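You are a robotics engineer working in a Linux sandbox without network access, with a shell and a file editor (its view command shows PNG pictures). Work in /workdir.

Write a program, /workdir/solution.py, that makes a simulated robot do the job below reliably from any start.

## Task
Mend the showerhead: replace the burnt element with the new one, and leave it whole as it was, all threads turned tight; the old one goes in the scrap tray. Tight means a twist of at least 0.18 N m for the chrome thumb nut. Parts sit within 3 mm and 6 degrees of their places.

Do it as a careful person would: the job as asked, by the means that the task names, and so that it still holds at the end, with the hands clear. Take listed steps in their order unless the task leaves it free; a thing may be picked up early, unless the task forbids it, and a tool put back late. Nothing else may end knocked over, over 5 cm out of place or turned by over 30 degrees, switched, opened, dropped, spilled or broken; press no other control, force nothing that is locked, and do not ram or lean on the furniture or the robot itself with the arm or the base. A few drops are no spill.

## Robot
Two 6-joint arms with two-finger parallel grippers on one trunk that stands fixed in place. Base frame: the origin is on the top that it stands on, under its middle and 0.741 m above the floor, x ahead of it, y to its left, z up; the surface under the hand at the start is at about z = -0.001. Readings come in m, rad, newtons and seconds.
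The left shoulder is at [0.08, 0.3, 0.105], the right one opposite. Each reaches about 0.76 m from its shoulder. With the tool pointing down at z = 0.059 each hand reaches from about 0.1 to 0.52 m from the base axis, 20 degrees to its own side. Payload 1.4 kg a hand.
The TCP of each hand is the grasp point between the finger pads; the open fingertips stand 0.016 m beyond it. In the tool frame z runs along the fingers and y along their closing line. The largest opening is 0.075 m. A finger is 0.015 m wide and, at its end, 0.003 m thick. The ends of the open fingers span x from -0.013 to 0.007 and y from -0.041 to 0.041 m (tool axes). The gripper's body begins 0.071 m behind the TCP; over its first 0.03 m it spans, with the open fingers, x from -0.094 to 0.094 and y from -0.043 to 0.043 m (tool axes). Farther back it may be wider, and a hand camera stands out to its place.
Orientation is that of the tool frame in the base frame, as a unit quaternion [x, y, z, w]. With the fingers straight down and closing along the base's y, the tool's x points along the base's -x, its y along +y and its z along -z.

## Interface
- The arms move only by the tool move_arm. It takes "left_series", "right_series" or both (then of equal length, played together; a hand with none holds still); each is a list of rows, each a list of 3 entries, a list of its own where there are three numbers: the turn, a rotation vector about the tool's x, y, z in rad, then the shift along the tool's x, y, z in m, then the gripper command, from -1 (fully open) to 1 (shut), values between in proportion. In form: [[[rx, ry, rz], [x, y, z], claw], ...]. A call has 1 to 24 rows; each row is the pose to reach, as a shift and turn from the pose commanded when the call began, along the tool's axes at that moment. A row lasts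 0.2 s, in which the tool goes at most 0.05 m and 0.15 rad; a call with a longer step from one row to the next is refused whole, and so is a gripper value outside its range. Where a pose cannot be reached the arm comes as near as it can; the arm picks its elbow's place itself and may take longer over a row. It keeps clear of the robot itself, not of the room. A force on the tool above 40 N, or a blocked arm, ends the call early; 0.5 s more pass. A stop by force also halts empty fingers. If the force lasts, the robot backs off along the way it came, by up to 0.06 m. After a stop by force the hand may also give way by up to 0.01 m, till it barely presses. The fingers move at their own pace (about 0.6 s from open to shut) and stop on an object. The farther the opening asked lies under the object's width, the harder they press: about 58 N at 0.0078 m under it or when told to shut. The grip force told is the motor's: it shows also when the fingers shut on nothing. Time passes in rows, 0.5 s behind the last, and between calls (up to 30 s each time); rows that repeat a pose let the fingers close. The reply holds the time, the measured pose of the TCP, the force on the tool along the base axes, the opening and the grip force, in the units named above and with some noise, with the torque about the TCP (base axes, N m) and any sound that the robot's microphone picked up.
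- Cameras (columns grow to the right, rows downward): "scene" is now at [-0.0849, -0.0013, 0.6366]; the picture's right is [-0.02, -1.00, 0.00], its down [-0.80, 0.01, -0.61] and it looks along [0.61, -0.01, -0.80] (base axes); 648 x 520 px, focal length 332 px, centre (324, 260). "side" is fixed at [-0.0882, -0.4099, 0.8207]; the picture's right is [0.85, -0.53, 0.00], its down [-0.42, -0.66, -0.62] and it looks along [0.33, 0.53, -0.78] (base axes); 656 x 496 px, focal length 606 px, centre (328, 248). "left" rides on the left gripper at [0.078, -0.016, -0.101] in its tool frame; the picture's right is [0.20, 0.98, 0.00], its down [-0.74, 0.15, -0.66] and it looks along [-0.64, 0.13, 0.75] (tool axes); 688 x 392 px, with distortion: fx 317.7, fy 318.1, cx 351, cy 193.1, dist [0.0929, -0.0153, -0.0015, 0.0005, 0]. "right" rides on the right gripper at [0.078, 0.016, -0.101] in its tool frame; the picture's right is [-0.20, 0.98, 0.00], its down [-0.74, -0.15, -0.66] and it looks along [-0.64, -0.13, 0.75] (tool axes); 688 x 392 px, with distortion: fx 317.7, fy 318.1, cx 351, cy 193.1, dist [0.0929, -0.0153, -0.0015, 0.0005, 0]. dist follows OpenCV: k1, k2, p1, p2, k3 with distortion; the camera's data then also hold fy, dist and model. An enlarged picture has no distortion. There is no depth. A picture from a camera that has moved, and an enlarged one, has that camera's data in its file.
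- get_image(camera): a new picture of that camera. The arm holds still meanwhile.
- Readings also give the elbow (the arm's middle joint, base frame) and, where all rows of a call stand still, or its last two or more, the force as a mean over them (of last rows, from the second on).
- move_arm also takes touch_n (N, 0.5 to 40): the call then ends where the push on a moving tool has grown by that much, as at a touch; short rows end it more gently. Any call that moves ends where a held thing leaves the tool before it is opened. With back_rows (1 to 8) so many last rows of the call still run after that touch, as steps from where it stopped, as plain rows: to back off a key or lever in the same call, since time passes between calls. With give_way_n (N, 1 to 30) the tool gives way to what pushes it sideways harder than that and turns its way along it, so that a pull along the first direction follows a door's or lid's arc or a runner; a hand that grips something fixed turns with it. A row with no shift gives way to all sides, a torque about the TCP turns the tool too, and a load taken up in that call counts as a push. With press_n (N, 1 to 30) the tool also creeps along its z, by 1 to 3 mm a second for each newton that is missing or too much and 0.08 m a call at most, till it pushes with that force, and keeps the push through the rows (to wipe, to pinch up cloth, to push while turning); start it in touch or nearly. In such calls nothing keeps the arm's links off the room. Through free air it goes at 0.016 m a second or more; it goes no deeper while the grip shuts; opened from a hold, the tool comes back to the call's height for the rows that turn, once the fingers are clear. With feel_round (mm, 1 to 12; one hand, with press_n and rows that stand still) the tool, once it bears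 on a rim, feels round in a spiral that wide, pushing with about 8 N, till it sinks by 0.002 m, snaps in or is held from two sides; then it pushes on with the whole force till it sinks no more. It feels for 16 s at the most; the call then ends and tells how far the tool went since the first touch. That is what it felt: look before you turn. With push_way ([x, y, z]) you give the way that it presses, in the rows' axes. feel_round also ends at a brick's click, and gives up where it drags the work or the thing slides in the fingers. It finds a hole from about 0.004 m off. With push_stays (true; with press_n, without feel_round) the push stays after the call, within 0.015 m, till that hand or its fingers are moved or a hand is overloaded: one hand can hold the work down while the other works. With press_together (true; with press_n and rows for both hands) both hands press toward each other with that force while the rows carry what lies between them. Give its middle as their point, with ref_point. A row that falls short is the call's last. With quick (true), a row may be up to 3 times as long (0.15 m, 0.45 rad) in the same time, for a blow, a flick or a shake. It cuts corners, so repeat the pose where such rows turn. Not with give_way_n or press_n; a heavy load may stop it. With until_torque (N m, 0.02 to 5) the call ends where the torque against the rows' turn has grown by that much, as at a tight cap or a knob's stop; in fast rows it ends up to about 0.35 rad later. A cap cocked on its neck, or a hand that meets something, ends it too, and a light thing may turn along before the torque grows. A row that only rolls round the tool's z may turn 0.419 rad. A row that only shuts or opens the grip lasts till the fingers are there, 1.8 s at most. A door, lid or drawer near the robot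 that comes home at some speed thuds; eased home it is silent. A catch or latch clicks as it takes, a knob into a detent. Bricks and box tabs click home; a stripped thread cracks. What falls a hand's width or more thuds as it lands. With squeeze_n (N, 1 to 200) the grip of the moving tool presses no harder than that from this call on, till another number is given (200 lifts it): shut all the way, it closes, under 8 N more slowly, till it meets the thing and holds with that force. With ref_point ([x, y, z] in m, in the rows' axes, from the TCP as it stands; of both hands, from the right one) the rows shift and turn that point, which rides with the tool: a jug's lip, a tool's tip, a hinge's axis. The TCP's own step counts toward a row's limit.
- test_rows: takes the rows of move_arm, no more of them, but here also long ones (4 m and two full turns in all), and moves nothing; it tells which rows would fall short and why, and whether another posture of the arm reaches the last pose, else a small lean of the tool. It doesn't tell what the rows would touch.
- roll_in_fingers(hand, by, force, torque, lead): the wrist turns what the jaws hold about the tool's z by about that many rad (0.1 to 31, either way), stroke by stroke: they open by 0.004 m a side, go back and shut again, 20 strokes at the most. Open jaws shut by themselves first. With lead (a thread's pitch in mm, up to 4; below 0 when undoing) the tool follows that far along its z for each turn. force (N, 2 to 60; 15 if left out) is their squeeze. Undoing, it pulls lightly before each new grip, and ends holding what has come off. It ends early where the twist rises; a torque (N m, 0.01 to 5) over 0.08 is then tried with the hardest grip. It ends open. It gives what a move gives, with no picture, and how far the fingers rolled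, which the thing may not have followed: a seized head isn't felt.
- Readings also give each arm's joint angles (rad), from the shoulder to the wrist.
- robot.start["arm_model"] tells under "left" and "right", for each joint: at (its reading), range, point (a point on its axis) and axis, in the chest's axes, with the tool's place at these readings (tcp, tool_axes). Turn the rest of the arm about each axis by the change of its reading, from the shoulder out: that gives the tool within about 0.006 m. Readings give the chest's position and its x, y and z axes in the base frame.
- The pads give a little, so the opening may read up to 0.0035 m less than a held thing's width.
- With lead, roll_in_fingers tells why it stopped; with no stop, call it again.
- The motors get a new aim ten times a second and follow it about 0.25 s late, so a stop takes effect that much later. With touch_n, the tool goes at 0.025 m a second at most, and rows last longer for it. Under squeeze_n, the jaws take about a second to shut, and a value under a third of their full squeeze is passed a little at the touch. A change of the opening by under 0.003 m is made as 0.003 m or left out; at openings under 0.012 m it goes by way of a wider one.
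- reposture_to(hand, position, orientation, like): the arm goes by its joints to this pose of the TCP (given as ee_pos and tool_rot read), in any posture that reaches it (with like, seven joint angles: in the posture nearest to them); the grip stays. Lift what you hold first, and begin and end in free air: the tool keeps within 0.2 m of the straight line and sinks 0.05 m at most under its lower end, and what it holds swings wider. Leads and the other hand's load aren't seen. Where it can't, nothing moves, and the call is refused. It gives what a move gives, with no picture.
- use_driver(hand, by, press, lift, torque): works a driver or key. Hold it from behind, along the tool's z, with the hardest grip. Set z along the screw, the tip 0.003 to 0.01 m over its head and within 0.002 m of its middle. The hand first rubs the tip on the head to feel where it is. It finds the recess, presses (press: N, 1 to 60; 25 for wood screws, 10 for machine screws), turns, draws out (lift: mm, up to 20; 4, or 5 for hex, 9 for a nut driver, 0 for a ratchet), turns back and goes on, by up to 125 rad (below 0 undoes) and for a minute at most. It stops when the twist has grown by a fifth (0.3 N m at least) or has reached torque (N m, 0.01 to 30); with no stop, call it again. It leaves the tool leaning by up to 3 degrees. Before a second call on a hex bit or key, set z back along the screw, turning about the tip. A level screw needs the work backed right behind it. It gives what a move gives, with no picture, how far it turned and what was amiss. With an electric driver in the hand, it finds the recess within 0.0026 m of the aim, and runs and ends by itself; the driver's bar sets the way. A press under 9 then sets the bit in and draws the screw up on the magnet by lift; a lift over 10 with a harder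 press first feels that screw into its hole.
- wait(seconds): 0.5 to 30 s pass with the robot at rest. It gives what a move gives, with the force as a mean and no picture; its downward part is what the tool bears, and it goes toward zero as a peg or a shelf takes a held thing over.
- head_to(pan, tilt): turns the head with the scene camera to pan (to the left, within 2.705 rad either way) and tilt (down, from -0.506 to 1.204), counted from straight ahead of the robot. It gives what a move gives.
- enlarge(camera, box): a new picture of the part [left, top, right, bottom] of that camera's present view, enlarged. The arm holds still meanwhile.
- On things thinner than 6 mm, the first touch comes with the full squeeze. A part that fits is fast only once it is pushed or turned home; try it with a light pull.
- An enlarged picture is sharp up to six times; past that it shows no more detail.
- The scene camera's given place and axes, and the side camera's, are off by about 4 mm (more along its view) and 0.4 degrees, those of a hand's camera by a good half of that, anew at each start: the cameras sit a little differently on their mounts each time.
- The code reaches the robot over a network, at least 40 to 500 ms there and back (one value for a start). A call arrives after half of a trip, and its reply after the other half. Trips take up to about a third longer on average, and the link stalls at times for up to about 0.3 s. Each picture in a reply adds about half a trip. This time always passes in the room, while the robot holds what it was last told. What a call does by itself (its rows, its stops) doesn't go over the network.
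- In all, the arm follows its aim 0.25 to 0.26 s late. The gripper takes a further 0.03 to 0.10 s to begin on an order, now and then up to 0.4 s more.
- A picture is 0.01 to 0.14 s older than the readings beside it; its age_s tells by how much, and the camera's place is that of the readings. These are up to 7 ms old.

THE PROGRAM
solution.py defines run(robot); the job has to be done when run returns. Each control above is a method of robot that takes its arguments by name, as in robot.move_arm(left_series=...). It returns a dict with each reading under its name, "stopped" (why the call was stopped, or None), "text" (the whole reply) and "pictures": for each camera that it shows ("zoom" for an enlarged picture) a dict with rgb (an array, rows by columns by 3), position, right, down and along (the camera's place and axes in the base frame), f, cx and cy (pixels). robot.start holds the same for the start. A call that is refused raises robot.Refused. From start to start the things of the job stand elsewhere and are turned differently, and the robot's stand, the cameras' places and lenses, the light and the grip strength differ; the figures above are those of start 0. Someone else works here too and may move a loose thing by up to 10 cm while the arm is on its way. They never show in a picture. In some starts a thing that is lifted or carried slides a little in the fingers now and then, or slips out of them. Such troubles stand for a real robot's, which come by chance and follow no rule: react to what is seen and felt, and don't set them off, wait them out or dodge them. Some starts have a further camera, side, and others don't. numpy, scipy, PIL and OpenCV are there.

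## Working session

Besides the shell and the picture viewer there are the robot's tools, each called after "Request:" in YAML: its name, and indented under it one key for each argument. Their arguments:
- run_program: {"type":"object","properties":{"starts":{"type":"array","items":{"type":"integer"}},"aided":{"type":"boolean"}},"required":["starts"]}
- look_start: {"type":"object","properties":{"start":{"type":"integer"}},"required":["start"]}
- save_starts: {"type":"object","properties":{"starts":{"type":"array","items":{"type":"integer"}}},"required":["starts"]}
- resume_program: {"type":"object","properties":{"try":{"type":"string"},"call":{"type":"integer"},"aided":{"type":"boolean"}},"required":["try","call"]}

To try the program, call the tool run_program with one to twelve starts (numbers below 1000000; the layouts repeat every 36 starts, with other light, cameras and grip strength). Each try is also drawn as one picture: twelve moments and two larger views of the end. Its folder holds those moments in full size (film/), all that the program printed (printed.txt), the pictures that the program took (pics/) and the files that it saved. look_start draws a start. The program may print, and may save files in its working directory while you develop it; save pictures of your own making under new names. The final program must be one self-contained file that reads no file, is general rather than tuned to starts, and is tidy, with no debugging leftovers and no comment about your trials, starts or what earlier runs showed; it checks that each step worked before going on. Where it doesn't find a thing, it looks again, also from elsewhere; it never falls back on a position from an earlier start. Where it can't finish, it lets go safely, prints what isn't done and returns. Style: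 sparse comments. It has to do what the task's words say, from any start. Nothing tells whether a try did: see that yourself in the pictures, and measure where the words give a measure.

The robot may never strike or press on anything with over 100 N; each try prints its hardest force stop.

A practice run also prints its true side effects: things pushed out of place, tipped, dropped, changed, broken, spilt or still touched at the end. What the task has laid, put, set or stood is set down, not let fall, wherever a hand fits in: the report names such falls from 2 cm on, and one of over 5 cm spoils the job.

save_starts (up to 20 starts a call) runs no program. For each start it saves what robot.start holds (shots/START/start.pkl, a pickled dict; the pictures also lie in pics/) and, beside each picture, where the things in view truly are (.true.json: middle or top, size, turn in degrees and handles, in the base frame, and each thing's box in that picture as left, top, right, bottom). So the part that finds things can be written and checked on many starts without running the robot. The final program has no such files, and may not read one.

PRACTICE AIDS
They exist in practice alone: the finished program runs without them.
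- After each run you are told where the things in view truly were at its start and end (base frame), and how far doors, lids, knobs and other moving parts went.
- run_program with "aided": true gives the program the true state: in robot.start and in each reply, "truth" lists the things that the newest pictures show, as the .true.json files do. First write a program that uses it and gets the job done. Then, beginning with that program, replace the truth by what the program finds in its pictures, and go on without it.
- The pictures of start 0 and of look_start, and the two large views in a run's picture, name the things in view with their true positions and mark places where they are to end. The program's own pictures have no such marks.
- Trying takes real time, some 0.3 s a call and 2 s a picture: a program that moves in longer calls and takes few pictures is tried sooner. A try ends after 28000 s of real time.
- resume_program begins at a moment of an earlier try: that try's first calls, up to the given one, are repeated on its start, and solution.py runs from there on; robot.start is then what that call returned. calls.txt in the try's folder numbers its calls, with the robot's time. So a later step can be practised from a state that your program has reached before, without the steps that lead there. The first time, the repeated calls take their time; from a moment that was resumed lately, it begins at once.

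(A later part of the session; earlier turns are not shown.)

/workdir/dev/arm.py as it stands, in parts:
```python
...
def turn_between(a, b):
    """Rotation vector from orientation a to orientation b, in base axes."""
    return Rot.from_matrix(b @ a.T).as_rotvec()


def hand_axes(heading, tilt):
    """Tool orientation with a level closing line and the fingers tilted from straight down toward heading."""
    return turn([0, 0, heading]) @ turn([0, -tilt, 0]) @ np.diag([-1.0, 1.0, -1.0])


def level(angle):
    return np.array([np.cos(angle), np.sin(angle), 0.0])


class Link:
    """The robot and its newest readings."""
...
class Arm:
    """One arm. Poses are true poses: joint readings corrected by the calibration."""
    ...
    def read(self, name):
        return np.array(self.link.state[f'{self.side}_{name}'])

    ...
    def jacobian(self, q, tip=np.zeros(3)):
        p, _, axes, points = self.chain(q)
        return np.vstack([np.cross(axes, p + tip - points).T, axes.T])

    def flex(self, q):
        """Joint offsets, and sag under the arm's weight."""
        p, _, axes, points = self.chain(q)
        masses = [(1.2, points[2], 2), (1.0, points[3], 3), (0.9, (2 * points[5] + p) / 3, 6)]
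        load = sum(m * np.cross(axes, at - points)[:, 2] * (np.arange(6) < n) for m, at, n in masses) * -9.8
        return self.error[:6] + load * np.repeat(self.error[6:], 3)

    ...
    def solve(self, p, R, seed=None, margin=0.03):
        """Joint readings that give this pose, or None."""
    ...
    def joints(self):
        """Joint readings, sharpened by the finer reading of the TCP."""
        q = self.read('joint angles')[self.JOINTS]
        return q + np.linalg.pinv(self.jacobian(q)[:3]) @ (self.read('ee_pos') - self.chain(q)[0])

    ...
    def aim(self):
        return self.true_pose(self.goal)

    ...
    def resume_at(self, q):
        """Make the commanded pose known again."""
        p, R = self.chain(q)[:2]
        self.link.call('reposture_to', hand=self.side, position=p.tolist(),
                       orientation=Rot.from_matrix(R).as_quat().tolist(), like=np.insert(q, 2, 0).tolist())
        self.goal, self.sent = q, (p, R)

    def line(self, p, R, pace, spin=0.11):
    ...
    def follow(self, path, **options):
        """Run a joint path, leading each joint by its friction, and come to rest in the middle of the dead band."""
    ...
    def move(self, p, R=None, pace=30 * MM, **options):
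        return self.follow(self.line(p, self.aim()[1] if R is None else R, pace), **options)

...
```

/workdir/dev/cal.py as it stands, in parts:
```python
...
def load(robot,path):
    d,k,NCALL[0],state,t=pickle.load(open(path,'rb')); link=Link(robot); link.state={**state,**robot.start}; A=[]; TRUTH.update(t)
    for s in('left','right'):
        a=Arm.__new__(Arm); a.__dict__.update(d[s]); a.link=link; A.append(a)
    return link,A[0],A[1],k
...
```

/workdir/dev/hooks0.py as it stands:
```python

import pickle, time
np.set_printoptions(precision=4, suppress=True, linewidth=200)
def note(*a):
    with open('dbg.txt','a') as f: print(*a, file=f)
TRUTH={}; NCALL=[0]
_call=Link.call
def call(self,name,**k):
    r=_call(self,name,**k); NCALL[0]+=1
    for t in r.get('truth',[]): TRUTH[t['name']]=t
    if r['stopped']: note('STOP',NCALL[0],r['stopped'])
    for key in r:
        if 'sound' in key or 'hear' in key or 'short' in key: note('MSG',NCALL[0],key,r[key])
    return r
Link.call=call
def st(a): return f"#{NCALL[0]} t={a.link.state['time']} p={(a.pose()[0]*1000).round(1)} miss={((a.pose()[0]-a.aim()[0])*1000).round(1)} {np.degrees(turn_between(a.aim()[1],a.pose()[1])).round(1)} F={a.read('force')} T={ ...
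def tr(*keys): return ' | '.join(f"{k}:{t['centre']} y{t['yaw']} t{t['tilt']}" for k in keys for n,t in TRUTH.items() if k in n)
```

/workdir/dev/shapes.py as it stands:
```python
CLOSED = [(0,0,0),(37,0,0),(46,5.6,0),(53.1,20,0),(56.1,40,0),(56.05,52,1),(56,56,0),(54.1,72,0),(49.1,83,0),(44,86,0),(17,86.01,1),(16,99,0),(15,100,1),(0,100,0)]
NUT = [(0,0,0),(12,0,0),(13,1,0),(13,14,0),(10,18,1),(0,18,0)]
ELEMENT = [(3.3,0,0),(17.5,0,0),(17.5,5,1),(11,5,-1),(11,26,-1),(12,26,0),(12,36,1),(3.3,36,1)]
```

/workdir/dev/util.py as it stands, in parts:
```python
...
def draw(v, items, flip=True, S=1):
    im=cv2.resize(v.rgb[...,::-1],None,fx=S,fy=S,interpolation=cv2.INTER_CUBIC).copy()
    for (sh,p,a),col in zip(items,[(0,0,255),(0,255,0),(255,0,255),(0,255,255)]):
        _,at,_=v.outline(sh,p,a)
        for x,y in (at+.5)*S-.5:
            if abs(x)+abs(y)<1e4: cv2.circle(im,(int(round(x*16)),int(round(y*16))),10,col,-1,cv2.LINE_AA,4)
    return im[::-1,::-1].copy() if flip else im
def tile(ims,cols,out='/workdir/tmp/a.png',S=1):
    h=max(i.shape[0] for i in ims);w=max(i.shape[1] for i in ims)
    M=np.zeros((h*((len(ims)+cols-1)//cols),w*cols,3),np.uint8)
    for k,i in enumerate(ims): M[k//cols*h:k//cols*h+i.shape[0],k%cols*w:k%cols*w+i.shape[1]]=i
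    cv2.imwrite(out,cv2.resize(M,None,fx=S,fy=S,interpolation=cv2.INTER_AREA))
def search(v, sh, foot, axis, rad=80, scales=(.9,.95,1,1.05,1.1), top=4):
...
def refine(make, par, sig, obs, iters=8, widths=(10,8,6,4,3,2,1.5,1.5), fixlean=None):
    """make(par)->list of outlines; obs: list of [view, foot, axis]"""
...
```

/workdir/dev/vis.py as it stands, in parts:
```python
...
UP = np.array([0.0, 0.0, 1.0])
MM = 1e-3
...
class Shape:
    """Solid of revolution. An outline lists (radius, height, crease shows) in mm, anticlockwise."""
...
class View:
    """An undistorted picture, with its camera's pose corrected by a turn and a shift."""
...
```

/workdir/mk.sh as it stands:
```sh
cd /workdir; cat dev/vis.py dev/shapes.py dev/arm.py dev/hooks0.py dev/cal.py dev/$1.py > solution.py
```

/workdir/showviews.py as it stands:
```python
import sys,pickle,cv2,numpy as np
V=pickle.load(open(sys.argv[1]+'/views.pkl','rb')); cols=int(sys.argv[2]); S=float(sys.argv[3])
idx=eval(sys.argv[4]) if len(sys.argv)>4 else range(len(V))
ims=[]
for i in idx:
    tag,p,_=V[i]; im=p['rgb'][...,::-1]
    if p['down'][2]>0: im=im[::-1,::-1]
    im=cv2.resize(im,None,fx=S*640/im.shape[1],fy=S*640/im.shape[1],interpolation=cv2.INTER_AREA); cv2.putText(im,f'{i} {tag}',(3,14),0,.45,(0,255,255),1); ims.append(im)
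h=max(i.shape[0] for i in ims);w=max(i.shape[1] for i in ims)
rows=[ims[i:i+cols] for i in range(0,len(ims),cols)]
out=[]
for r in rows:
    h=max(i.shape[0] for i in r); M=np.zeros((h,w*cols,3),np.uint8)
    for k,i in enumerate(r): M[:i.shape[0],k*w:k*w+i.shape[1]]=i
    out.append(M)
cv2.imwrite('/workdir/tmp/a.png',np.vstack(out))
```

View /workdir/tmp/a.png

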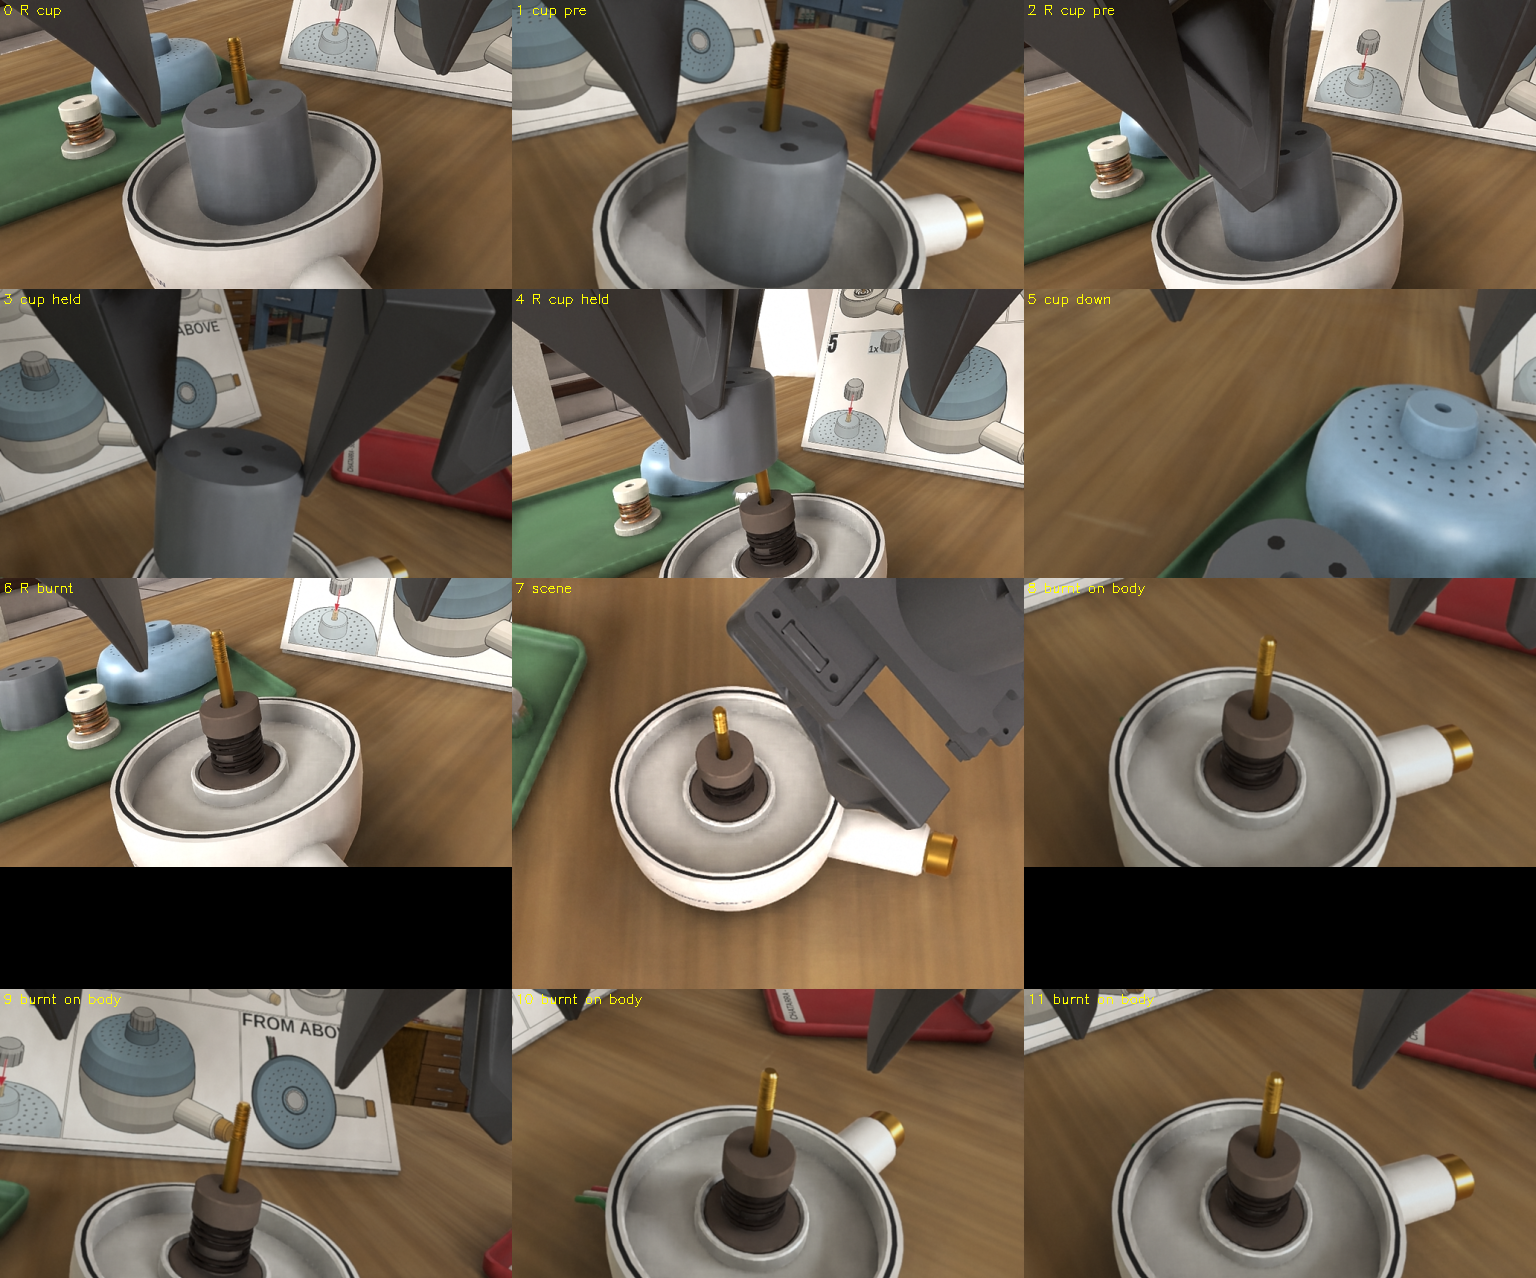

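```bash
cd /workdir
cat > dev/e12.py <<'EOF'

def run(robot):
    link=Link(robot); L,Rr=Arm(link,'left'),Arm(link,'right')
    rng=np.random.default_rng(0); D=[]
    for a in (L,Rr): a.resume_at(a.solve(a.base+[.3,0,.17],hand_axes(0,.4)))
    for a,sg in ((L,1),(Rr,-1)):
      for i in range(40):
        if i%4==0:
            h=sg*rng.uniform(.1,1.); r=rng.uniform(.25,.5); p=a.base+r*level(h)+rng.uniform(.12,.2)*UP; R=hand_axes(h+rng.uniform(-.4,.4),np.radians(30)); pace=.03
        else: p=a.aim()[0]+[(0,0,-.03),(0,0,-.01),(0,0,.04)][i%4-1]; pace=.007
        if a.solve(p,R) is None: continue
        path=a.line(p,R,pace); q0=a.joints(); a.follow(path); q=a.joints()
        a.error[6:]=1; load=a.flex(q); a.error[6:]=0
        D.append((a.side,np.array(path),q0,q,load,a.jacobian(q),a.read('force'),a.read('torque')))
    pickle.dump(D,open('D.pkl','wb'))
    L.move(L.base+[.3,0,.17],hand_axes(0,.4))
    def test(p,R):
        p0,R0=L.sent
        return link.robot.test_rows(left_series=[[(turn_between(R0, R) @ R0).tolist(), ((p - p0) @ R0).tolist(), -1]])
    for tilt in (0,10,20,30):
        for r in (.14,.17,.2,.23,.26):
            try: x=test(L.base+[r,0,.025],hand_axes(0,np.radians(tilt))); note(tilt,r,{k:v for k,v in x.items() if k!='pictures'})
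            except robot.Refused as e: note(tilt,r,'REF',e)
EOF
sh mk.sh e12
```

```text
(no output)
```

Request:
run_program:
  starts: [6,1,4]
  aided: true

```text
start 6: the program ran to its end; ended at 233 s after 103 calls; force stops 0; side effects: none; picture: runs/016_start6/film.png
truly, at the start (base frame, m): shower head body middle [0.273, -0.012, 0.052], turned -106.0 degrees; pale blue spray plate middle [0.281, 0.015, 0.07], turned -106.0 degrees; new element middle [0.281, 0.213, 0.019], turned 70.0 degrees; chrome thumb nut middle [0.281, 0.015, 0.106], turned -106.0 degrees; scrap tray inside top [0.312, -0.269, 0.001], turned -58.0 degrees; scrap tray middle [0.312, -0.269, 0.003], turned -58.0 degrees; shower parts tray middle [0.302, 0.242, 0.003], turned -107.0 degrees; shower head leaflet middle [0.582, 0.006, 0.129], turned -86.0 degrees
truly, at the end (base frame, m): shower head body middle [0.273, -0.012, 0.052], turned -106.0 degrees; pale blue spray plate middle [0.281, 0.015, 0.07], turned -106.0 degrees; new element middle [0.281, 0.213, 0.019], turned 70.0 degrees; chrome thumb nut middle [0.281, 0.015, 0.106], turned -106.0 degrees; scrap tray inside top [0.312, -0.269, 0.001], turned -58.0 degrees; shower parts tray middle [0.302, 0.242, 0.003], turned -107.0 degrees; shower head leaflet middle [0.582, 0.006, 0.129], turned -86.0 degrees; scrap tray middle [0.312, -0.269, 0.003], turned -58.0 degrees

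start 1: the program ran to its end; ended at 217 s after 103 calls; force stops 0; side effects: none; picture: runs/016_start1/film.png
truly, at the start (base frame, m): shower head body middle [0.197, -0.061, 0.052], turned -123.0 degrees; pale blue spray plate middle [0.213, -0.037, 0.07], turned -123.0 degrees; new element middle [0.291, 0.117, 0.019], turned -90.0 degrees; chrome thumb nut middle [0.213, -0.037, 0.106], turned -123.0 degrees; scrap tray inside top [0.246, -0.276, 0.001], turned -108.0 degrees; scrap tray middle [0.246, -0.276, 0.003], turned -108.0 degrees; shower parts tray middle [0.272, 0.187, 0.003], turned -94.0 degrees; shower head leaflet middle [0.557, 0.03, 0.129], turned -82.0 degrees
truly, at the end (base frame, m): shower head body middle [0.197, -0.061, 0.052], turned -123.0 degrees; pale blue spray plate middle [0.213, -0.037, 0.07], turned -123.0 degrees; new element middle [0.291, 0.117, 0.019], turned -90.0 degrees; chrome thumb nut middle [0.213, -0.037, 0.106], turned -123.0 degrees; scrap tray inside top [0.246, -0.276, 0.001], turned -108.0 degrees; shower parts tray middle [0.272, 0.187, 0.003], turned -94.0 degrees; shower head leaflet middle [0.557, 0.03, 0.129], turned -82.0 degrees; scrap tray middle [0.246, -0.276, 0.003], turned -108.0 degrees

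start 4: the program ran to its end; ended at 212 s after 103 calls; force stops 0; side effects: none; picture: runs/016_start4/film.png
truly, at the start (base frame, m): shower head body middle [0.322, -0.084, 0.049], turned -135.0 degrees; pale blue spray plate middle [0.342, -0.065, 0.067], turned -135.0 degrees; new element middle [0.237, 0.163, 0.016], turned 62.0 degrees; chrome thumb nut middle [0.342, -0.065, 0.103], turned -135.0 degrees; scrap tray inside top [0.274, -0.292, -0.002], turned -96.0 degrees; scrap tray middle [0.274, -0.292, 0.0], turned -96.0 degrees; shower parts tray middle [0.277, 0.16, 0.0], turned -97.0 degrees; shower head leaflet middle [0.571, -0.001, 0.126], turned -82.0 degrees
truly, at the end (base frame, m): shower head body middle [0.322, -0.084, 0.049], turned -135.0 degrees; pale blue spray plate middle [0.342, -0.065, 0.067], turned -135.0 degrees; new element middle [0.237, 0.163, 0.016], turned 62.0 degrees; chrome thumb nut middle [0.342, -0.065, 0.103], turned -135.0 degrees; scrap tray inside top [0.274, -0.292, -0.002], turned -96.0 degrees; shower parts tray middle [0.277, 0.16, 0.0], turned -97.0 degrees; shower head leaflet middle [0.571, -0.001, 0.126], turned -82.0 degrees; scrap tray middle [0.274, -0.292, 0.0], turned -96.0 degrees
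```

```bash
cd /workdir && cut -c1-330 runs/016_start6/dbg.txt; cat > tmp/an.py <<'EOF'
import pickle,numpy as np,matplotlib; matplotlib.use('Agg'); import matplotlib.pyplot as plt
fig,ax=plt.subplots(6,6,figsize=(16,12))
for i,s in enumerate((6,1,4)):
    D=pickle.load(open(f'runs/016_start{s}/D.pkl','rb'))
    for k,side in enumerate(('left','right')):
        d=[x for x in D if x[0]==side]
        e=np.array([x[3]-x[1][-1] for x in d])*1000; w=np.array([np.clip((x[1][-1]-x[1][-2])*(len(x[1])-1)/.004,-1,1) for x in d]); load=np.array([x[4] for x in d])
        v=np.array([abs(x[1][-1]-x[1][-2]) for x in d])
        print(s,side,np.sqrt((np.array([x[5][:3]@(x[3]-x[1][-1]) for x in d])**2).mean(0))*1000)
        for j in range(6):
            a=ax[2*i+k,j]; a.scatter(load[:,j] if j in(1,2) else v[:,j],e[:,j],c=w[:,j],cmap='bwr',s=5+v[:,j]*600,edgecolors='k',linewidths=.3); a.set_title(f'{s} {side} j{j}',fontsize=8); a.grid()
plt.tight_layout(); plt.savefig('tmp/a.png',dpi=80)
EOF
python3 tmp/an.py
```

```text
0 0.14 {'stopped': None, 'text': "left hand would fall short: row 1 (row 1: the arm would meet the robot's body; short by 0.033 m and 0.052 rad; no clear posture reaches the last pose from here; it does with the tool turned by [0.0, 0.262, 0.0] rad about the base axes)", 'left hand would fall short': "row 1 (row 1: the arm would
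0 0.17 {'stopped': None, 'text': 'every row is in reach', 'every row is in reach': '', 'truth': [{'name': 'shower head body', 'centre': [0.273, -0.012, 0.052], 'size': [0.168, 0.112, 0.111], 'yaw': -106.0, 'tilt': 0, 'foot_top_z': [-0.003, 0.108]}, {'name': 'pale blue spray plate', 'centre': [0.281, 0.015, 0.07], 'size': [0.112,
0 0.2 {'stopped': None, 'text': 'every row is in reach', 'every row is in reach': '', 'truth': [{'name': 'shower head body', 'centre': [0.273, -0.012, 0.052], 'size': [0.168, 0.112, 0.111], 'yaw': -106.0, 'tilt': 0, 'foot_top_z': [-0.003, 0.108]}, {'name': 'pale blue spray plate', 'centre': [0.281, 0.015, 0.07], 'size': [0.112, 
0 0.23 {'stopped': None, 'text': 'every row is in reach', 'every row is in reach': '', 'truth': [{'name': 'shower head body', 'centre': [0.273, -0.012, 0.052], 'size': [0.168, 0.112, 0.111], 'yaw': -106.0, 'tilt': 0, 'foot_top_z': [-0.003, 0.108]}, {'name': 'pale blue spray plate', 'centre': [0.281, 0.015, 0.07], 'size': [0.112,
0 0.26 {'stopped': None, 'text': 'every row is in reach', 'every row is in reach': '', 'truth': [{'name': 'shower head body', 'centre': [0.273, -0.012, 0.052], 'size': [0.168, 0.112, 0.111], 'yaw': -106.0, 'tilt': 0, 'foot_top_z': [-0.003, 0.108]}, {'name': 'pale blue spray plate', 'centre': [0.281, 0.015, 0.07], 'size': [0.112,
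10 0.14 {'stopped': None, 'text': "left hand would fall short: row 1 (row 1: the arm would meet the robot's body; short by 0.05 m and 0.052 rad; no clear posture reaches the last pose from here; it does with the tool turned by [-0.367, 0.367, -0.07] rad about the base axes)", 'left hand would fall short': "row 1 (row 1: the arm 
10 0.17 {'stopped': None, 'text': "left hand would fall short: row 1 (row 1: the arm would meet the robot's body; short by 0.019 m and 0.017 rad; no clear posture reaches the last pose from here; it does with the tool turned by [-0.175, 0.192, -0.035] rad about the base axes)", 'left hand would fall short': "row 1 (row 1: the ar
10 0.2 {'stopped': None, 'text': 'every row is in reach', 'every row is in reach': '', 'truth': [{'name': 'shower head body', 'centre': [0.273, -0.012, 0.052], 'size': [0.168, 0.112, 0.111], 'yaw': -106.0, 'tilt': 0, 'foot_top_z': [-0.003, 0.108]}, {'name': 'pale blue spray plate', 'centre': [0.281, 0.015, 0.07], 'size': [0.112,
10 0.23 {'stopped': None, 'text': 'every row is in reach', 'every row is in reach': '', 'truth': [{'name': 'shower head body', 'centre': [0.273, -0.012, 0.052], 'size': [0.168, 0.112, 0.111], 'yaw': -106.0, 'tilt': 0, 'foot_top_z': [-0.003, 0.108]}, {'name': 'pale blue spray plate', 'centre': [0.281, 0.015, 0.07], 'size': [0.112
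10 0.26 {'stopped': None, 'text': 'every row is in reach', 'every row is in reach': '', 'truth': [{'name': 'shower head body', 'centre': [0.273, -0.012, 0.052], 'size': [0.168, 0.112, 0.111], 'yaw': -106.0, 'tilt': 0, 'foot_top_z': [-0.003, 0.108]}, {'name': 'pale blue spray plate', 'centre': [0.281, 0.015, 0.07], 'size': [0.112
20 0.14 {'stopped': None, 'text': "left hand would fall short: row 1 (row 1: the arm would meet the robot's body; short by 0.067 m and 0.017 rad; no clear posture reaches the last pose from here; it does with the tool turned by [0.349, 0.367, 0.122] rad about the base axes)", 'left hand would fall short': "row 1 (row 1: the arm 
20 0.17 {'stopped': None, 'text': "left hand would fall short: row 1 (row 1: the arm would meet the robot's body; short by 0.041 m and 0.017 rad; no clear posture reaches the last pose from here; it does with the tool turned by [-0.349, 0.367, -0.122] rad about the base axes)", 'left hand would fall short': "row 1 (row 1: the ar
20 0.2 {'stopped': None, 'text': 'every row is in reach', 'every row is in reach': '', 'truth': [{'name': 'shower head body', 'centre': [0.273, -0.012, 0.052], 'size': [0.168, 0.112, 0.111], 'yaw': -106.0, 'tilt': 0, 'foot_top_z': [-0.003, 0.108]}, {'name': 'pale blue spray plate', 'centre': [0.281, 0.015, 0.07], 'size': [0.112,
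20 0.23 {'stopped': None, 'text': 'every row is in reach', 'every row is in reach': '', 'truth': [{'name': 'shower head body', 'centre': [0.273, -0.012, 0.052], 'size': [0.168, 0.112, 0.111], 'yaw': -106.0, 'tilt': 0, 'foot_top_z': [-0.003, 0.108]}, {'name': 'pale blue spray plate', 'centre': [0.281, 0.015, 0.07], 'size': [0.112
20 0.26 {'stopped': None, 'text': 'every row is in reach', 'every row is in reach': '', 'truth': [{'name': 'shower head body', 'centre': [0.273, -0.012, 0.052], 'size': [0.168, 0.112, 0.111], 'yaw': -106.0, 'tilt': 0, 'foot_top_z': [-0.003, 0.108]}, {'name': 'pale blue spray plate', 'centre': [0.281, 0.015, 0.07], 'size': [0.112
30 0.14 {'stopped': None, 'text': "left hand would fall short: row 1 (row 1: the arm would meet the robot's body; short by 0.082 m and 0.035 rad; no clear posture reaches the last pose from here)", 'left hand would fall short': "row 1 (row 1: the arm would meet the robot's body; short by 0.082 m and 0.035 rad; no clear posture r
30 0.17 {'stopped': None, 'text': "left hand would fall short: row 1 (row 1: the arm would meet the robot's body; short by 0.055 m and 0.035 rad; no clear posture reaches the last pose from here; it does with the tool turned by [0.0, 0.524, 0.0] rad about the base axes)", 'left hand would fall short': "row 1 (row 1: the arm woul
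30 0.2 {'stopped': None, 'text': "left hand would fall short: row 1 (row 1: the arm would meet the robot's body; short by 0.014 m and 0.017 rad; no clear posture reaches the last pose from here; it does with the tool turned by [0.0, 0.262, 0.0] rad about the base axes)", 'left hand would fall short': "row 1 (row 1: the arm would
30 0.23 {'stopped': None, 'text': 'every row is in reach', 'every row is in reach': '', 'truth': [{'name': 'shower head body', 'centre': [0.273, -0.012, 0.052], 'size': [0.168, 0.112, 0.111], 'yaw': -106.0, 'tilt': 0, 'foot_top_z': [-0.003, 0.108]}, {'name': 'pale blue spray plate', 'centre': [0.281, 0.015, 0.07], 'size': [0.112
30 0.26 {'stopped': None, 'text': 'every row is in reach', 'every row is in reach': '', 'truth': [{'name': 'shower head body', 'centre': [0.273, -0.012, 0.052], 'size': [0.168, 0.112, 0.111], 'yaw': -106.0, 'tilt': 0, 'foot_top_z': [-0.003, 0.108]}, {'name': 'pale blue spray plate', 'centre': [0.281, 0.015, 0.07], 'size': [0.112Traceback (most recent call last):
  File "/workdir/tmp/an.py", line 1, in <module>
    import pickle,numpy as np,matplotlib; matplotlib.use('Agg'); import matplotlib.pyplot as plt
    ^^^^^^^^^^^^^^^^^^^^^^^^^^^^^^^^^^^^
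ModuleNotFoundError: No module named 'matplotlib'
```

```bash
cd /workdir
cat > tmp/an.py <<'EOF'
import pickle,numpy as np
np.set_printoptions(precision=1,suppress=True,linewidth=200)
for i,s in enumerate((6,1,4)):
    D=pickle.load(open(f'runs/016_start{s}/D.pkl','rb'))
    for k,side in enumerate(('left','right')):
        d=[x for x in D if x[0]==side]
        e=np.array([x[3]-x[1][-1] for x in d])*1000; w=np.array([np.clip((x[1][-1]-x[1][-2])*(len(x[1])-1)/.004,-1,1) for x in d]); load=np.array([x[4] for x in d])
        v=np.array([(x[1][-1]-x[1][-2]) for x in d])
        out=f'{s} {side} rms {np.sqrt((np.array([x[5][:3]@(x[3]-x[1][-1]) for x in d])**2).mean(0))*1000}'
        for j in range(6):
            m=abs(w[:,j])>.99
            A=np.c_[np.ones(len(d)),w[:,j]]
            if j in (1,2): l=load[:,j]-load[:,j].mean(); A=np.c_[A,l,l*w[:,j]]
            c=np.linalg.lstsq(A[m],e[m,j],rcond=None)[0]; out+=f' | j{j} {c} sd{(A[m]@c-e[m,j]).std():.1f}'
        print(out)
print(load.min(0),load.max(0))
D=pickle.load(open(f'runs/016_start6/D.pkl','rb'))
for x in D[:16]: print((x[1][-1]-x[2])*1000,(x[3]-x[1][-1])*1000,x[4][1:3])
EOF
python3 tmp/an.py
```

```text
6 left rms [1.3 1.5 3.8] | j0 [ 1.6 -0.8] sd2.8 | j1 [ 4.2 -1.9  0.3 -3. ] sd4.6 | j2 [ 3.9 -3.6 -4.1  6.9] sd7.1 | j3 [-2.   2.4] sd5.4 | j4 [0.8 0.8] sd1.5 | j5 [1.2 2.4] sd2.9
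6 right rms [1.2 1.3 3.8] | j0 [-0.5 -0.7] sd3.8 | j1 [ 2.2 -2.2  0.6 -2.2] sd6.1 | j2 [  8.6  -3.6  -6.5 -15.1] sd9.2 | j3 [-3.9 -3. ] sd6.2 | j4 [0.4 5.7] sd2.2 | j5 [-0.1  2.4] sd2.4
1 left rms [0.5 0.8 4.1] | j0 [ 0.4 -1.4] sd1.4 | j1 [ 4.8 -3.6  0.9 -2.3] sd2.8 | j2 [  4.4  -1.4   9.9 -10.2] sd4.4 | j3 [-1.2 -0.4] sd4.3 | j4 [-0.2  0.2] sd1.6 | j5 [0.2 2.4] sd1.5
1 right rms [1.3 1.3 3.8] | j0 [-0.7 -0.9] sd2.0 | j1 [ 4.1 -3.   0.9 -2.5] sd3.5 | j2 [  5.8  -2.8   5.9 -22.9] sd5.7 | j3 [-1.4  1.6] sd3.7 | j4 [-1.2  4.7] sd1.0 | j5 [-0.7 -0.7] sd1.9
4 left rms [0.7 0.6 3.9] | j0 [ 0.1 -1.6] sd1.3 | j1 [ 4.6 -1.4  0.3 -2.2] sd2.2 | j2 [ 4.  -2.5 10.1  4.9] sd3.5 | j3 [-1.1 -0.7] sd3.8 | j4 [ 0.4 -2. ] sd2.0 | j5 [-0.5  1.5] sd1.6
4 right rms [1.  0.8 3.8] | j0 [-0.1  0.6] sd1.7 | j1 [ 4.4 -3.8  0.6 -3. ] sd2.8 | j2 [ 4.2 -2.9 10.8 12.2] sd3.6 | j3 [-1.9  0.8] sd4.0 | j4 [ 0.2 -0.2] sd1.8 | j5 [1.1 0.4] sd2.6
[ 0.   2.6  4.6  0.5 -0.1 -0. ] [ 0.  10.   5.3  0.6  0.1  0. ]
[-744.7  -25.5  260.4 -314.8 -202.2 -406.9] [  1.5   4.   13.6 -12.9  -0.2  -6. ] [4.3 5.2]
[  -1.5    8.6   94.9 -108.3    0.2    6. ] [ 2.4  2.2  3.2 -4.3  0.4 -6.1] [4.4 5.1]
[ -2.4   5.3  30.5 -36.9  -0.4   6.1] [ -0.5   5.1   5.8 -12.2  -0.2  -6. ] [4.4 5.1]
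[   0.5  -25.3 -148.   174.6    0.2    6. ] [ 1.2 -3.7  7.8  4.5  1.1 -5.4] [4.3 5.2]
[ -79.4  650.7 -971.7  277.5  318.1  576.1] [  9.  -14.3  29.8 -12.    4.2   6.2] [9.1 5.1]
[  -9.   -15.6  137.5 -125.3   -4.2   -6.2] [ 7.8 13.6 -4.5  1.3  4.3  4.2] [9.2 5.2]
[ -7.8 -18.7  52.  -43.8  -4.3  -4.2] [ 7.7 13.5 -0.3 -0.4  2.3  4.2] [9.2 5.2]
[  -7.7   21.5 -214.5  180.2   -2.3   -4.2] [  8.8 -10.   14.4  -4.    4.3   6.2] [9.1 5.1]
[ 175.5  110.6 -251.8  173.7 -318.3 -566.8] [  3.6 -13.6  23.1  -7.9   0.6   2.7] [9.5 4.8]
[  -3.6  -46.7  200.5 -155.6   -0.6   -2.7] [ 1.1 17.2 -3.8 -1.4  0.4  2.8] [9.5 5.1]
[ -1.1 -28.7  62.7 -45.9  -0.4  -2.8] [ 1.5 14.2  4.1 -3.   0.6  2.7] [9.5 5.1]
[  -1.5   57.7 -286.6  213.7   -0.6   -2.7] [  2.2 -11.5   3.2  -5.1   0.4   4.7] [9.5 4.8]
[-299.  -957.  1150.7 -200.7   58.2  106.4] [  1.  -13.8   2.4   7.    0.6  -2.3] [2.4 5.1]
[  -1.    -4.9  130.2 -121.    -0.6    2.3] [-1.2 -3.7 -5.   4.7  0.8 -4.3] [2.4 5.2]
[  1.2   0.3  46.9 -43.3  -0.8   4.3] [-1.2 -0.7  2.9 -5.4  0.8 -4.3] [2.4 5.2]
[   1.2   22.8 -177.5  157.9   -0.8    4.3] [ 2.9 10.3  3.9  4.2  2.7 -2.3] [2.6 5.1]
```

```bash
cd /workdir
python3 showviews.py runs/015_start6 2 1.2 "[8,10,9,1]"; python3 - <<'EOF'
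import json,glob,numpy as np
names=set()
for s in range(18):
    T={}
    for f in glob.glob(f'/workdir/shots/{s}/pics/*.true.json'):
        for t in json.load(open(f))['things']: T[t['name']]=t; names.add(t['name'])
    c=np.array(T['chrome thumb nut']['centre'][:2]); yaw=T['shower head body']['yaw']
    def dist(n,p):
        t=T[n]; a=np.radians(t['yaw']); d=p-t['centre'][:2]; u=np.array([d@[np.cos(a),np.sin(a)],d@[-np.sin(a),np.cos(a)]]); e=abs(u)-np.array(t['size'][:2])/2
        return np.linalg.norm(np.maximum(e,0))+min(e.max(),0)
    goal=np.clip(yaw,-125,-80)
    sw=min(dist('scrap tray',c+.099*np.array([np.cos(a),np.sin(a)])) for a in np.radians(np.linspace(yaw,goal,30)))
    e=np.array(T['new element']['centre'][:2])
    print(s,c,yaw,'dL %.2f dR %.2f'%(np.hypot(*(c-[.06,.3])),np.hypot(*(c-[.06,-.3]))),'scrap %.3f sweep %.3f green %.3f leaf %.3f | el in tray %.3f r %.2f to head %.2f leaf %.2f'%(dist('scrap tray',c),sw,dist('shower parts tray',c),dist('shower head leaflet',c),dist('shower parts tray',e),np.hypot(*(e-[.06,.3])),np.hypot(*(e-c)),dist('shower head leaflet',e)), 'scrap r %.2f'%np.hypot(*(np.array(T['scrap tray']['centre'][:2])-[.06,-.3])))
print(names)
EOF
```

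```text
0 [0.359 0.033] -84.0 dL 0.40 dR 0.45 scrap 0.194 sweep 0.096 green 0.100 leaf 0.108 | el in tray -0.091 r 0.22 to head 0.27 leaf 0.22 scrap r 0.23
1 [ 0.213 -0.037] -123.0 dL 0.37 dR 0.30 scrap 0.153 sweep 0.070 green 0.128 leaf 0.253 | el in tray -0.031 r 0.29 to head 0.17 leaf 0.15 scrap r 0.19
2 [ 0.314 -0.007] -176.0 dL 0.40 dR 0.39 scrap 0.115 sweep 0.020 green 0.092 leaf 0.148 | el in tray -0.063 r 0.23 to head 0.21 leaf 0.21 scrap r 0.23
3 [0.199 0.049] -69.0 dL 0.29 dR 0.38 scrap 0.194 sweep 0.095 green 0.086 leaf 0.264 | el in tray -0.060 r 0.19 to head 0.17 leaf 0.22 scrap r 0.28
4 [ 0.342 -0.065] -135.0 dL 0.46 dR 0.37 scrap 0.168 sweep 0.081 green 0.115 leaf 0.139 | el in tray -0.090 r 0.22 to head 0.25 leaf 0.21 scrap r 0.21
5 [ 0.212 -0.058] -87.0 dL 0.39 dR 0.29 scrap 0.197 sweep 0.098 green 0.126 leaf 0.245 | el in tray -0.064 r 0.26 to head 0.19 leaf 0.19 scrap r 0.18
6 [0.281 0.015] -106.0 dL 0.36 dR 0.38 scrap 0.195 sweep 0.126 green 0.123 leaf 0.203 | el in tray -0.066 r 0.24 to head 0.20 leaf 0.19 scrap r 0.25
7 [ 0.372 -0.017] -112.0 dL 0.44 dR 0.42 scrap 0.195 sweep 0.098 green 0.133 leaf 0.104 | el in tray -0.060 r 0.23 to head 0.23 leaf 0.23 scrap r 0.18
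8 [ 0.287 -0.006] -39.0 dL 0.38 dR 0.37 scrap 0.157 sweep 0.068 green 0.182 leaf 0.208 | el in tray -0.043 r 0.22 to head 0.23 leaf 0.20 scrap r 0.26
9 [0.251 0.016] -102.0 dL 0.34 dR 0.37 scrap 0.161 sweep 0.065 green 0.124 leaf 0.229 | el in tray -0.058 r 0.18 to head 0.27 leaf 0.23 scrap r 0.19
10 [0.333 0.095] -120.0 dL 0.34 dR 0.48 scrap 0.247 sweep 0.157 green 0.100 leaf 0.096 | el in tray -0.067 r 0.17 to head 0.25 leaf 0.21 scrap r 0.20
11 [ 0.298 -0.036] -66.0 dL 0.41 dR 0.36 scrap 0.207 sweep 0.109 green 0.141 leaf 0.162 | el in tray -0.071 r 0.23 to head 0.21 leaf 0.23 scrap r 0.25
12 [0.331 0.071] -82.0 dL 0.35 dR 0.46 scrap 0.218 sweep 0.122 green 0.096 leaf 0.159 | el in tray -0.091 r 0.18 to head 0.21 leaf 0.25 scrap r 0.24
13 [0.296 0.117] -71.0 dL 0.30 dR 0.48 scrap 0.175 sweep 0.082 green 0.158 leaf 0.145 | el in tray -0.066 r 0.21 to head 0.28 leaf 0.23 scrap r 0.29
14 [ 0.269 -0.041] -128.0 dL 0.40 dR 0.33 scrap 0.183 sweep 0.131 green 0.150 leaf 0.213 | el in tray -0.060 r 0.21 to head 0.27 leaf 0.24 scrap r 0.26
15 [ 0.276 -0.077] -78.0 dL 0.43 dR 0.31 scrap 0.185 sweep 0.088 green 0.150 leaf 0.209 | el in tray -0.090 r 0.25 to head 0.24 leaf 0.21 scrap r 0.29
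16 [ 0.205 -0.017] -39.0 dL 0.35 dR 0.32 scrap 0.171 sweep 0.072 green 0.136 leaf 0.275 | el in tray -0.089 r 0.23 to head 0.25 leaf 0.25 scrap r 0.28
17 [0.202 0.134] -117.0 dL 0.22 dR 0.46 scrap 0.160 sweep 0.114 green 0.142 leaf 0.244 | el in tray -0.073 r 0.18 to head 0.22 leaf 0.26 scrap r 0.26
{'scrap tray', 'chrome thumb nut', 'scrap tray inside', 'shower head leaflet', 'shower parts tray', 'new element', 'shower head body', 'pale blue spray plate'}
```

View /workdir/tmp/a.png

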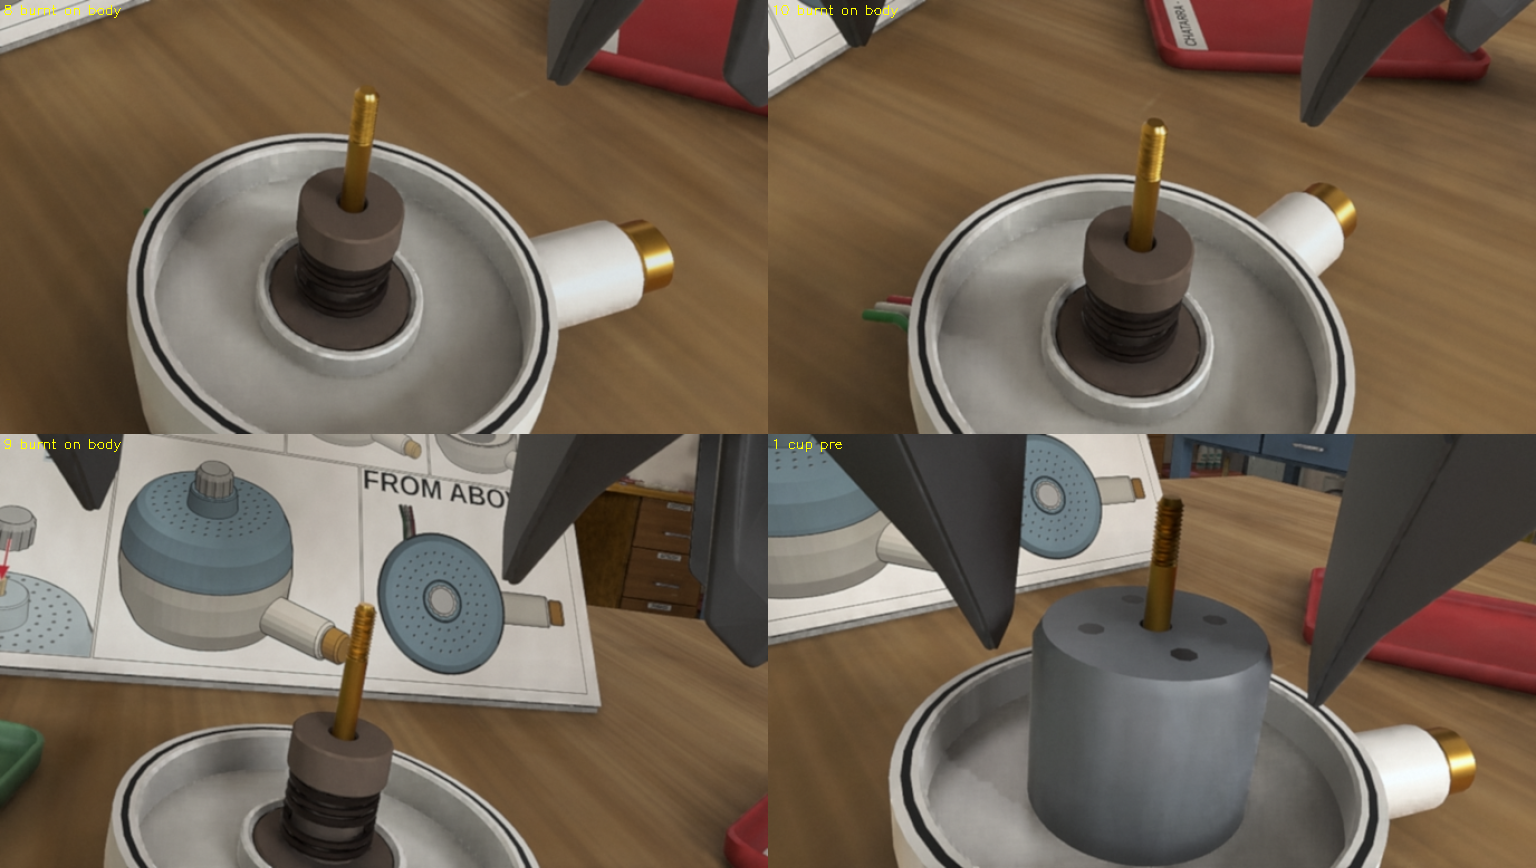

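```bash
cd /workdir
cat > tmp/r1.py <<'EOF'
exec(open('/workdir/dev/util.py').read())
np.set_printoptions(precision=2,suppress=True,linewidth=200)
A=pickle.load(open('runs/014_start6/views.pkl','rb')); B=pickle.load(open('runs/015_start6/views.pkl','rb'))
def body(p):
    R,g1,g0,ri,s1,s0,sh=p
    return [(0,0,0),(37,0,0),(46,5.6,0),(53.1,20,0),(R,40,0),(R,52,1),(g1,52,1),(g0,52,1),(ri,52,1),(ri,40,0),(s1,40,0),(s1,sh,1),(s0,sh,0),(s0,40,0),(2.5,40,0),(2.5,109.8,0),(1.5,111,0),(0,111,0)]
def cup(p):
    r0,r1,h1,r2,rh=p
    return [(23,0,-1),(r0,0,0),(r1,h1,0),(r2,42,1),(rh,42,1),(rh,39,-1),(23,39,-1)]
def elem(p):
    R,hf,r,hh,rh=p
    return [(3.3,0,0),(R-.6,0,0),(R,.6,0),(R,hf-.6,0),(R-.6,hf,1),(11,hf,-1),(11,hh,-1),(r-.6,hh,0),(r,hh+.6,0),(r,35.4,0),(r-.6,36,1),(rh,36,1)]
up=lambda o,h:[(r,z+h,c) for r,z,c in o]
def ob(x,name,h): v=View(x[1]); return [v,np.array(x[2][name]['centre'])-h*MM*UP,UP]
pb=[56,54,52.5,50,22.3,19.5,45]; pe=[18.2,4.5,13.3,25.5,4]; pc=[27,27,39,24,3.5]
ims=[]
mk=lambda p:[body(p[:7]),up(elem(p[7:]),40)]
obs=[ob(B[i],'burnt element',58) for i in (6,7,8,9,10,11)]
for o in obs:
    f,a,sc=o[0].search(Shape(*mk(pb+pe)),o[1],UP,.006,.01,np.arange(-6,7,3)*MM); print((f-o[1])*1000,sc); o[1:]=[f,a,.005]
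p,sd=refine(mk,pb+pe,[.05]+[1]*11,obs,widths=(4,3,3,2,2,1.5,1.5,1.5)); print(p,sd)
for o in obs[2:]: ims.append(draw(o[0],[(Shape(*mk(p)),o[1],o[2])]))
pb=list(p[:7]); mk=lambda p:[body(pb),up(cup(p),40)]
obs=[ob(x,'grey heating chamber',61) for x in A[8:12]+B[:2]]
for o in obs:
    f,a,sc=o[0].search(Shape(*mk(pc)),o[1],UP,.006,.01,np.arange(-6,7,3)*MM); print((f-o[1])*1000,sc); o[1:]=[f,a,.005]
p,sd=refine(mk,pc,1,obs,widths=(4,3,3,2,2,1.5,1.5,1.5)); print(p,sd)
for o in obs[::5]: ims.append(draw(o[0],[(Shape(*mk(p)),o[1],o[2])]))
tile(ims,2)
EOF
python3 tmp/r1.py
```

```text
[ 3.42  0.31 -2.29] 0.5724688935955057
[0.56 6.05 3.06] 0.5900984172554565
[ 2.82  2.12 -1.84] 0.5361346390007818
[ 3.98  2.64 -2.01] 0.565401239223755
[ 2.52  0.99 -2.58] 0.5456226027898534
[ 1.9   0.54 -2.42] 0.5327362729223825
[55.98 53.57 51.97 50.21 22.2  19.51 46.26 19.58  5.52 13.42 26.02  3.79] [0.03 0.03 0.03 0.03 0.03 0.04 0.04 0.02 0.04 0.02 0.05 0.04]
[ 2.43  2.05 -1.48] 0.6608909829284236
[ 2.36  1.77 -1.03] 0.7385457344687101
[ 2.59  1.54 -1.34] 0.6011044768086992
[ 1.91  1.18 -1.41] 0.6427243147405415
[ 2.22  1.91 -1.66] 0.7534172749838006
[ 1.54  0.57 -1.59] 0.6855296923719122
[26.74 26.73 38.36 24.93  3.45] [0.03 0.04 0.25 0.03 0.06]
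```

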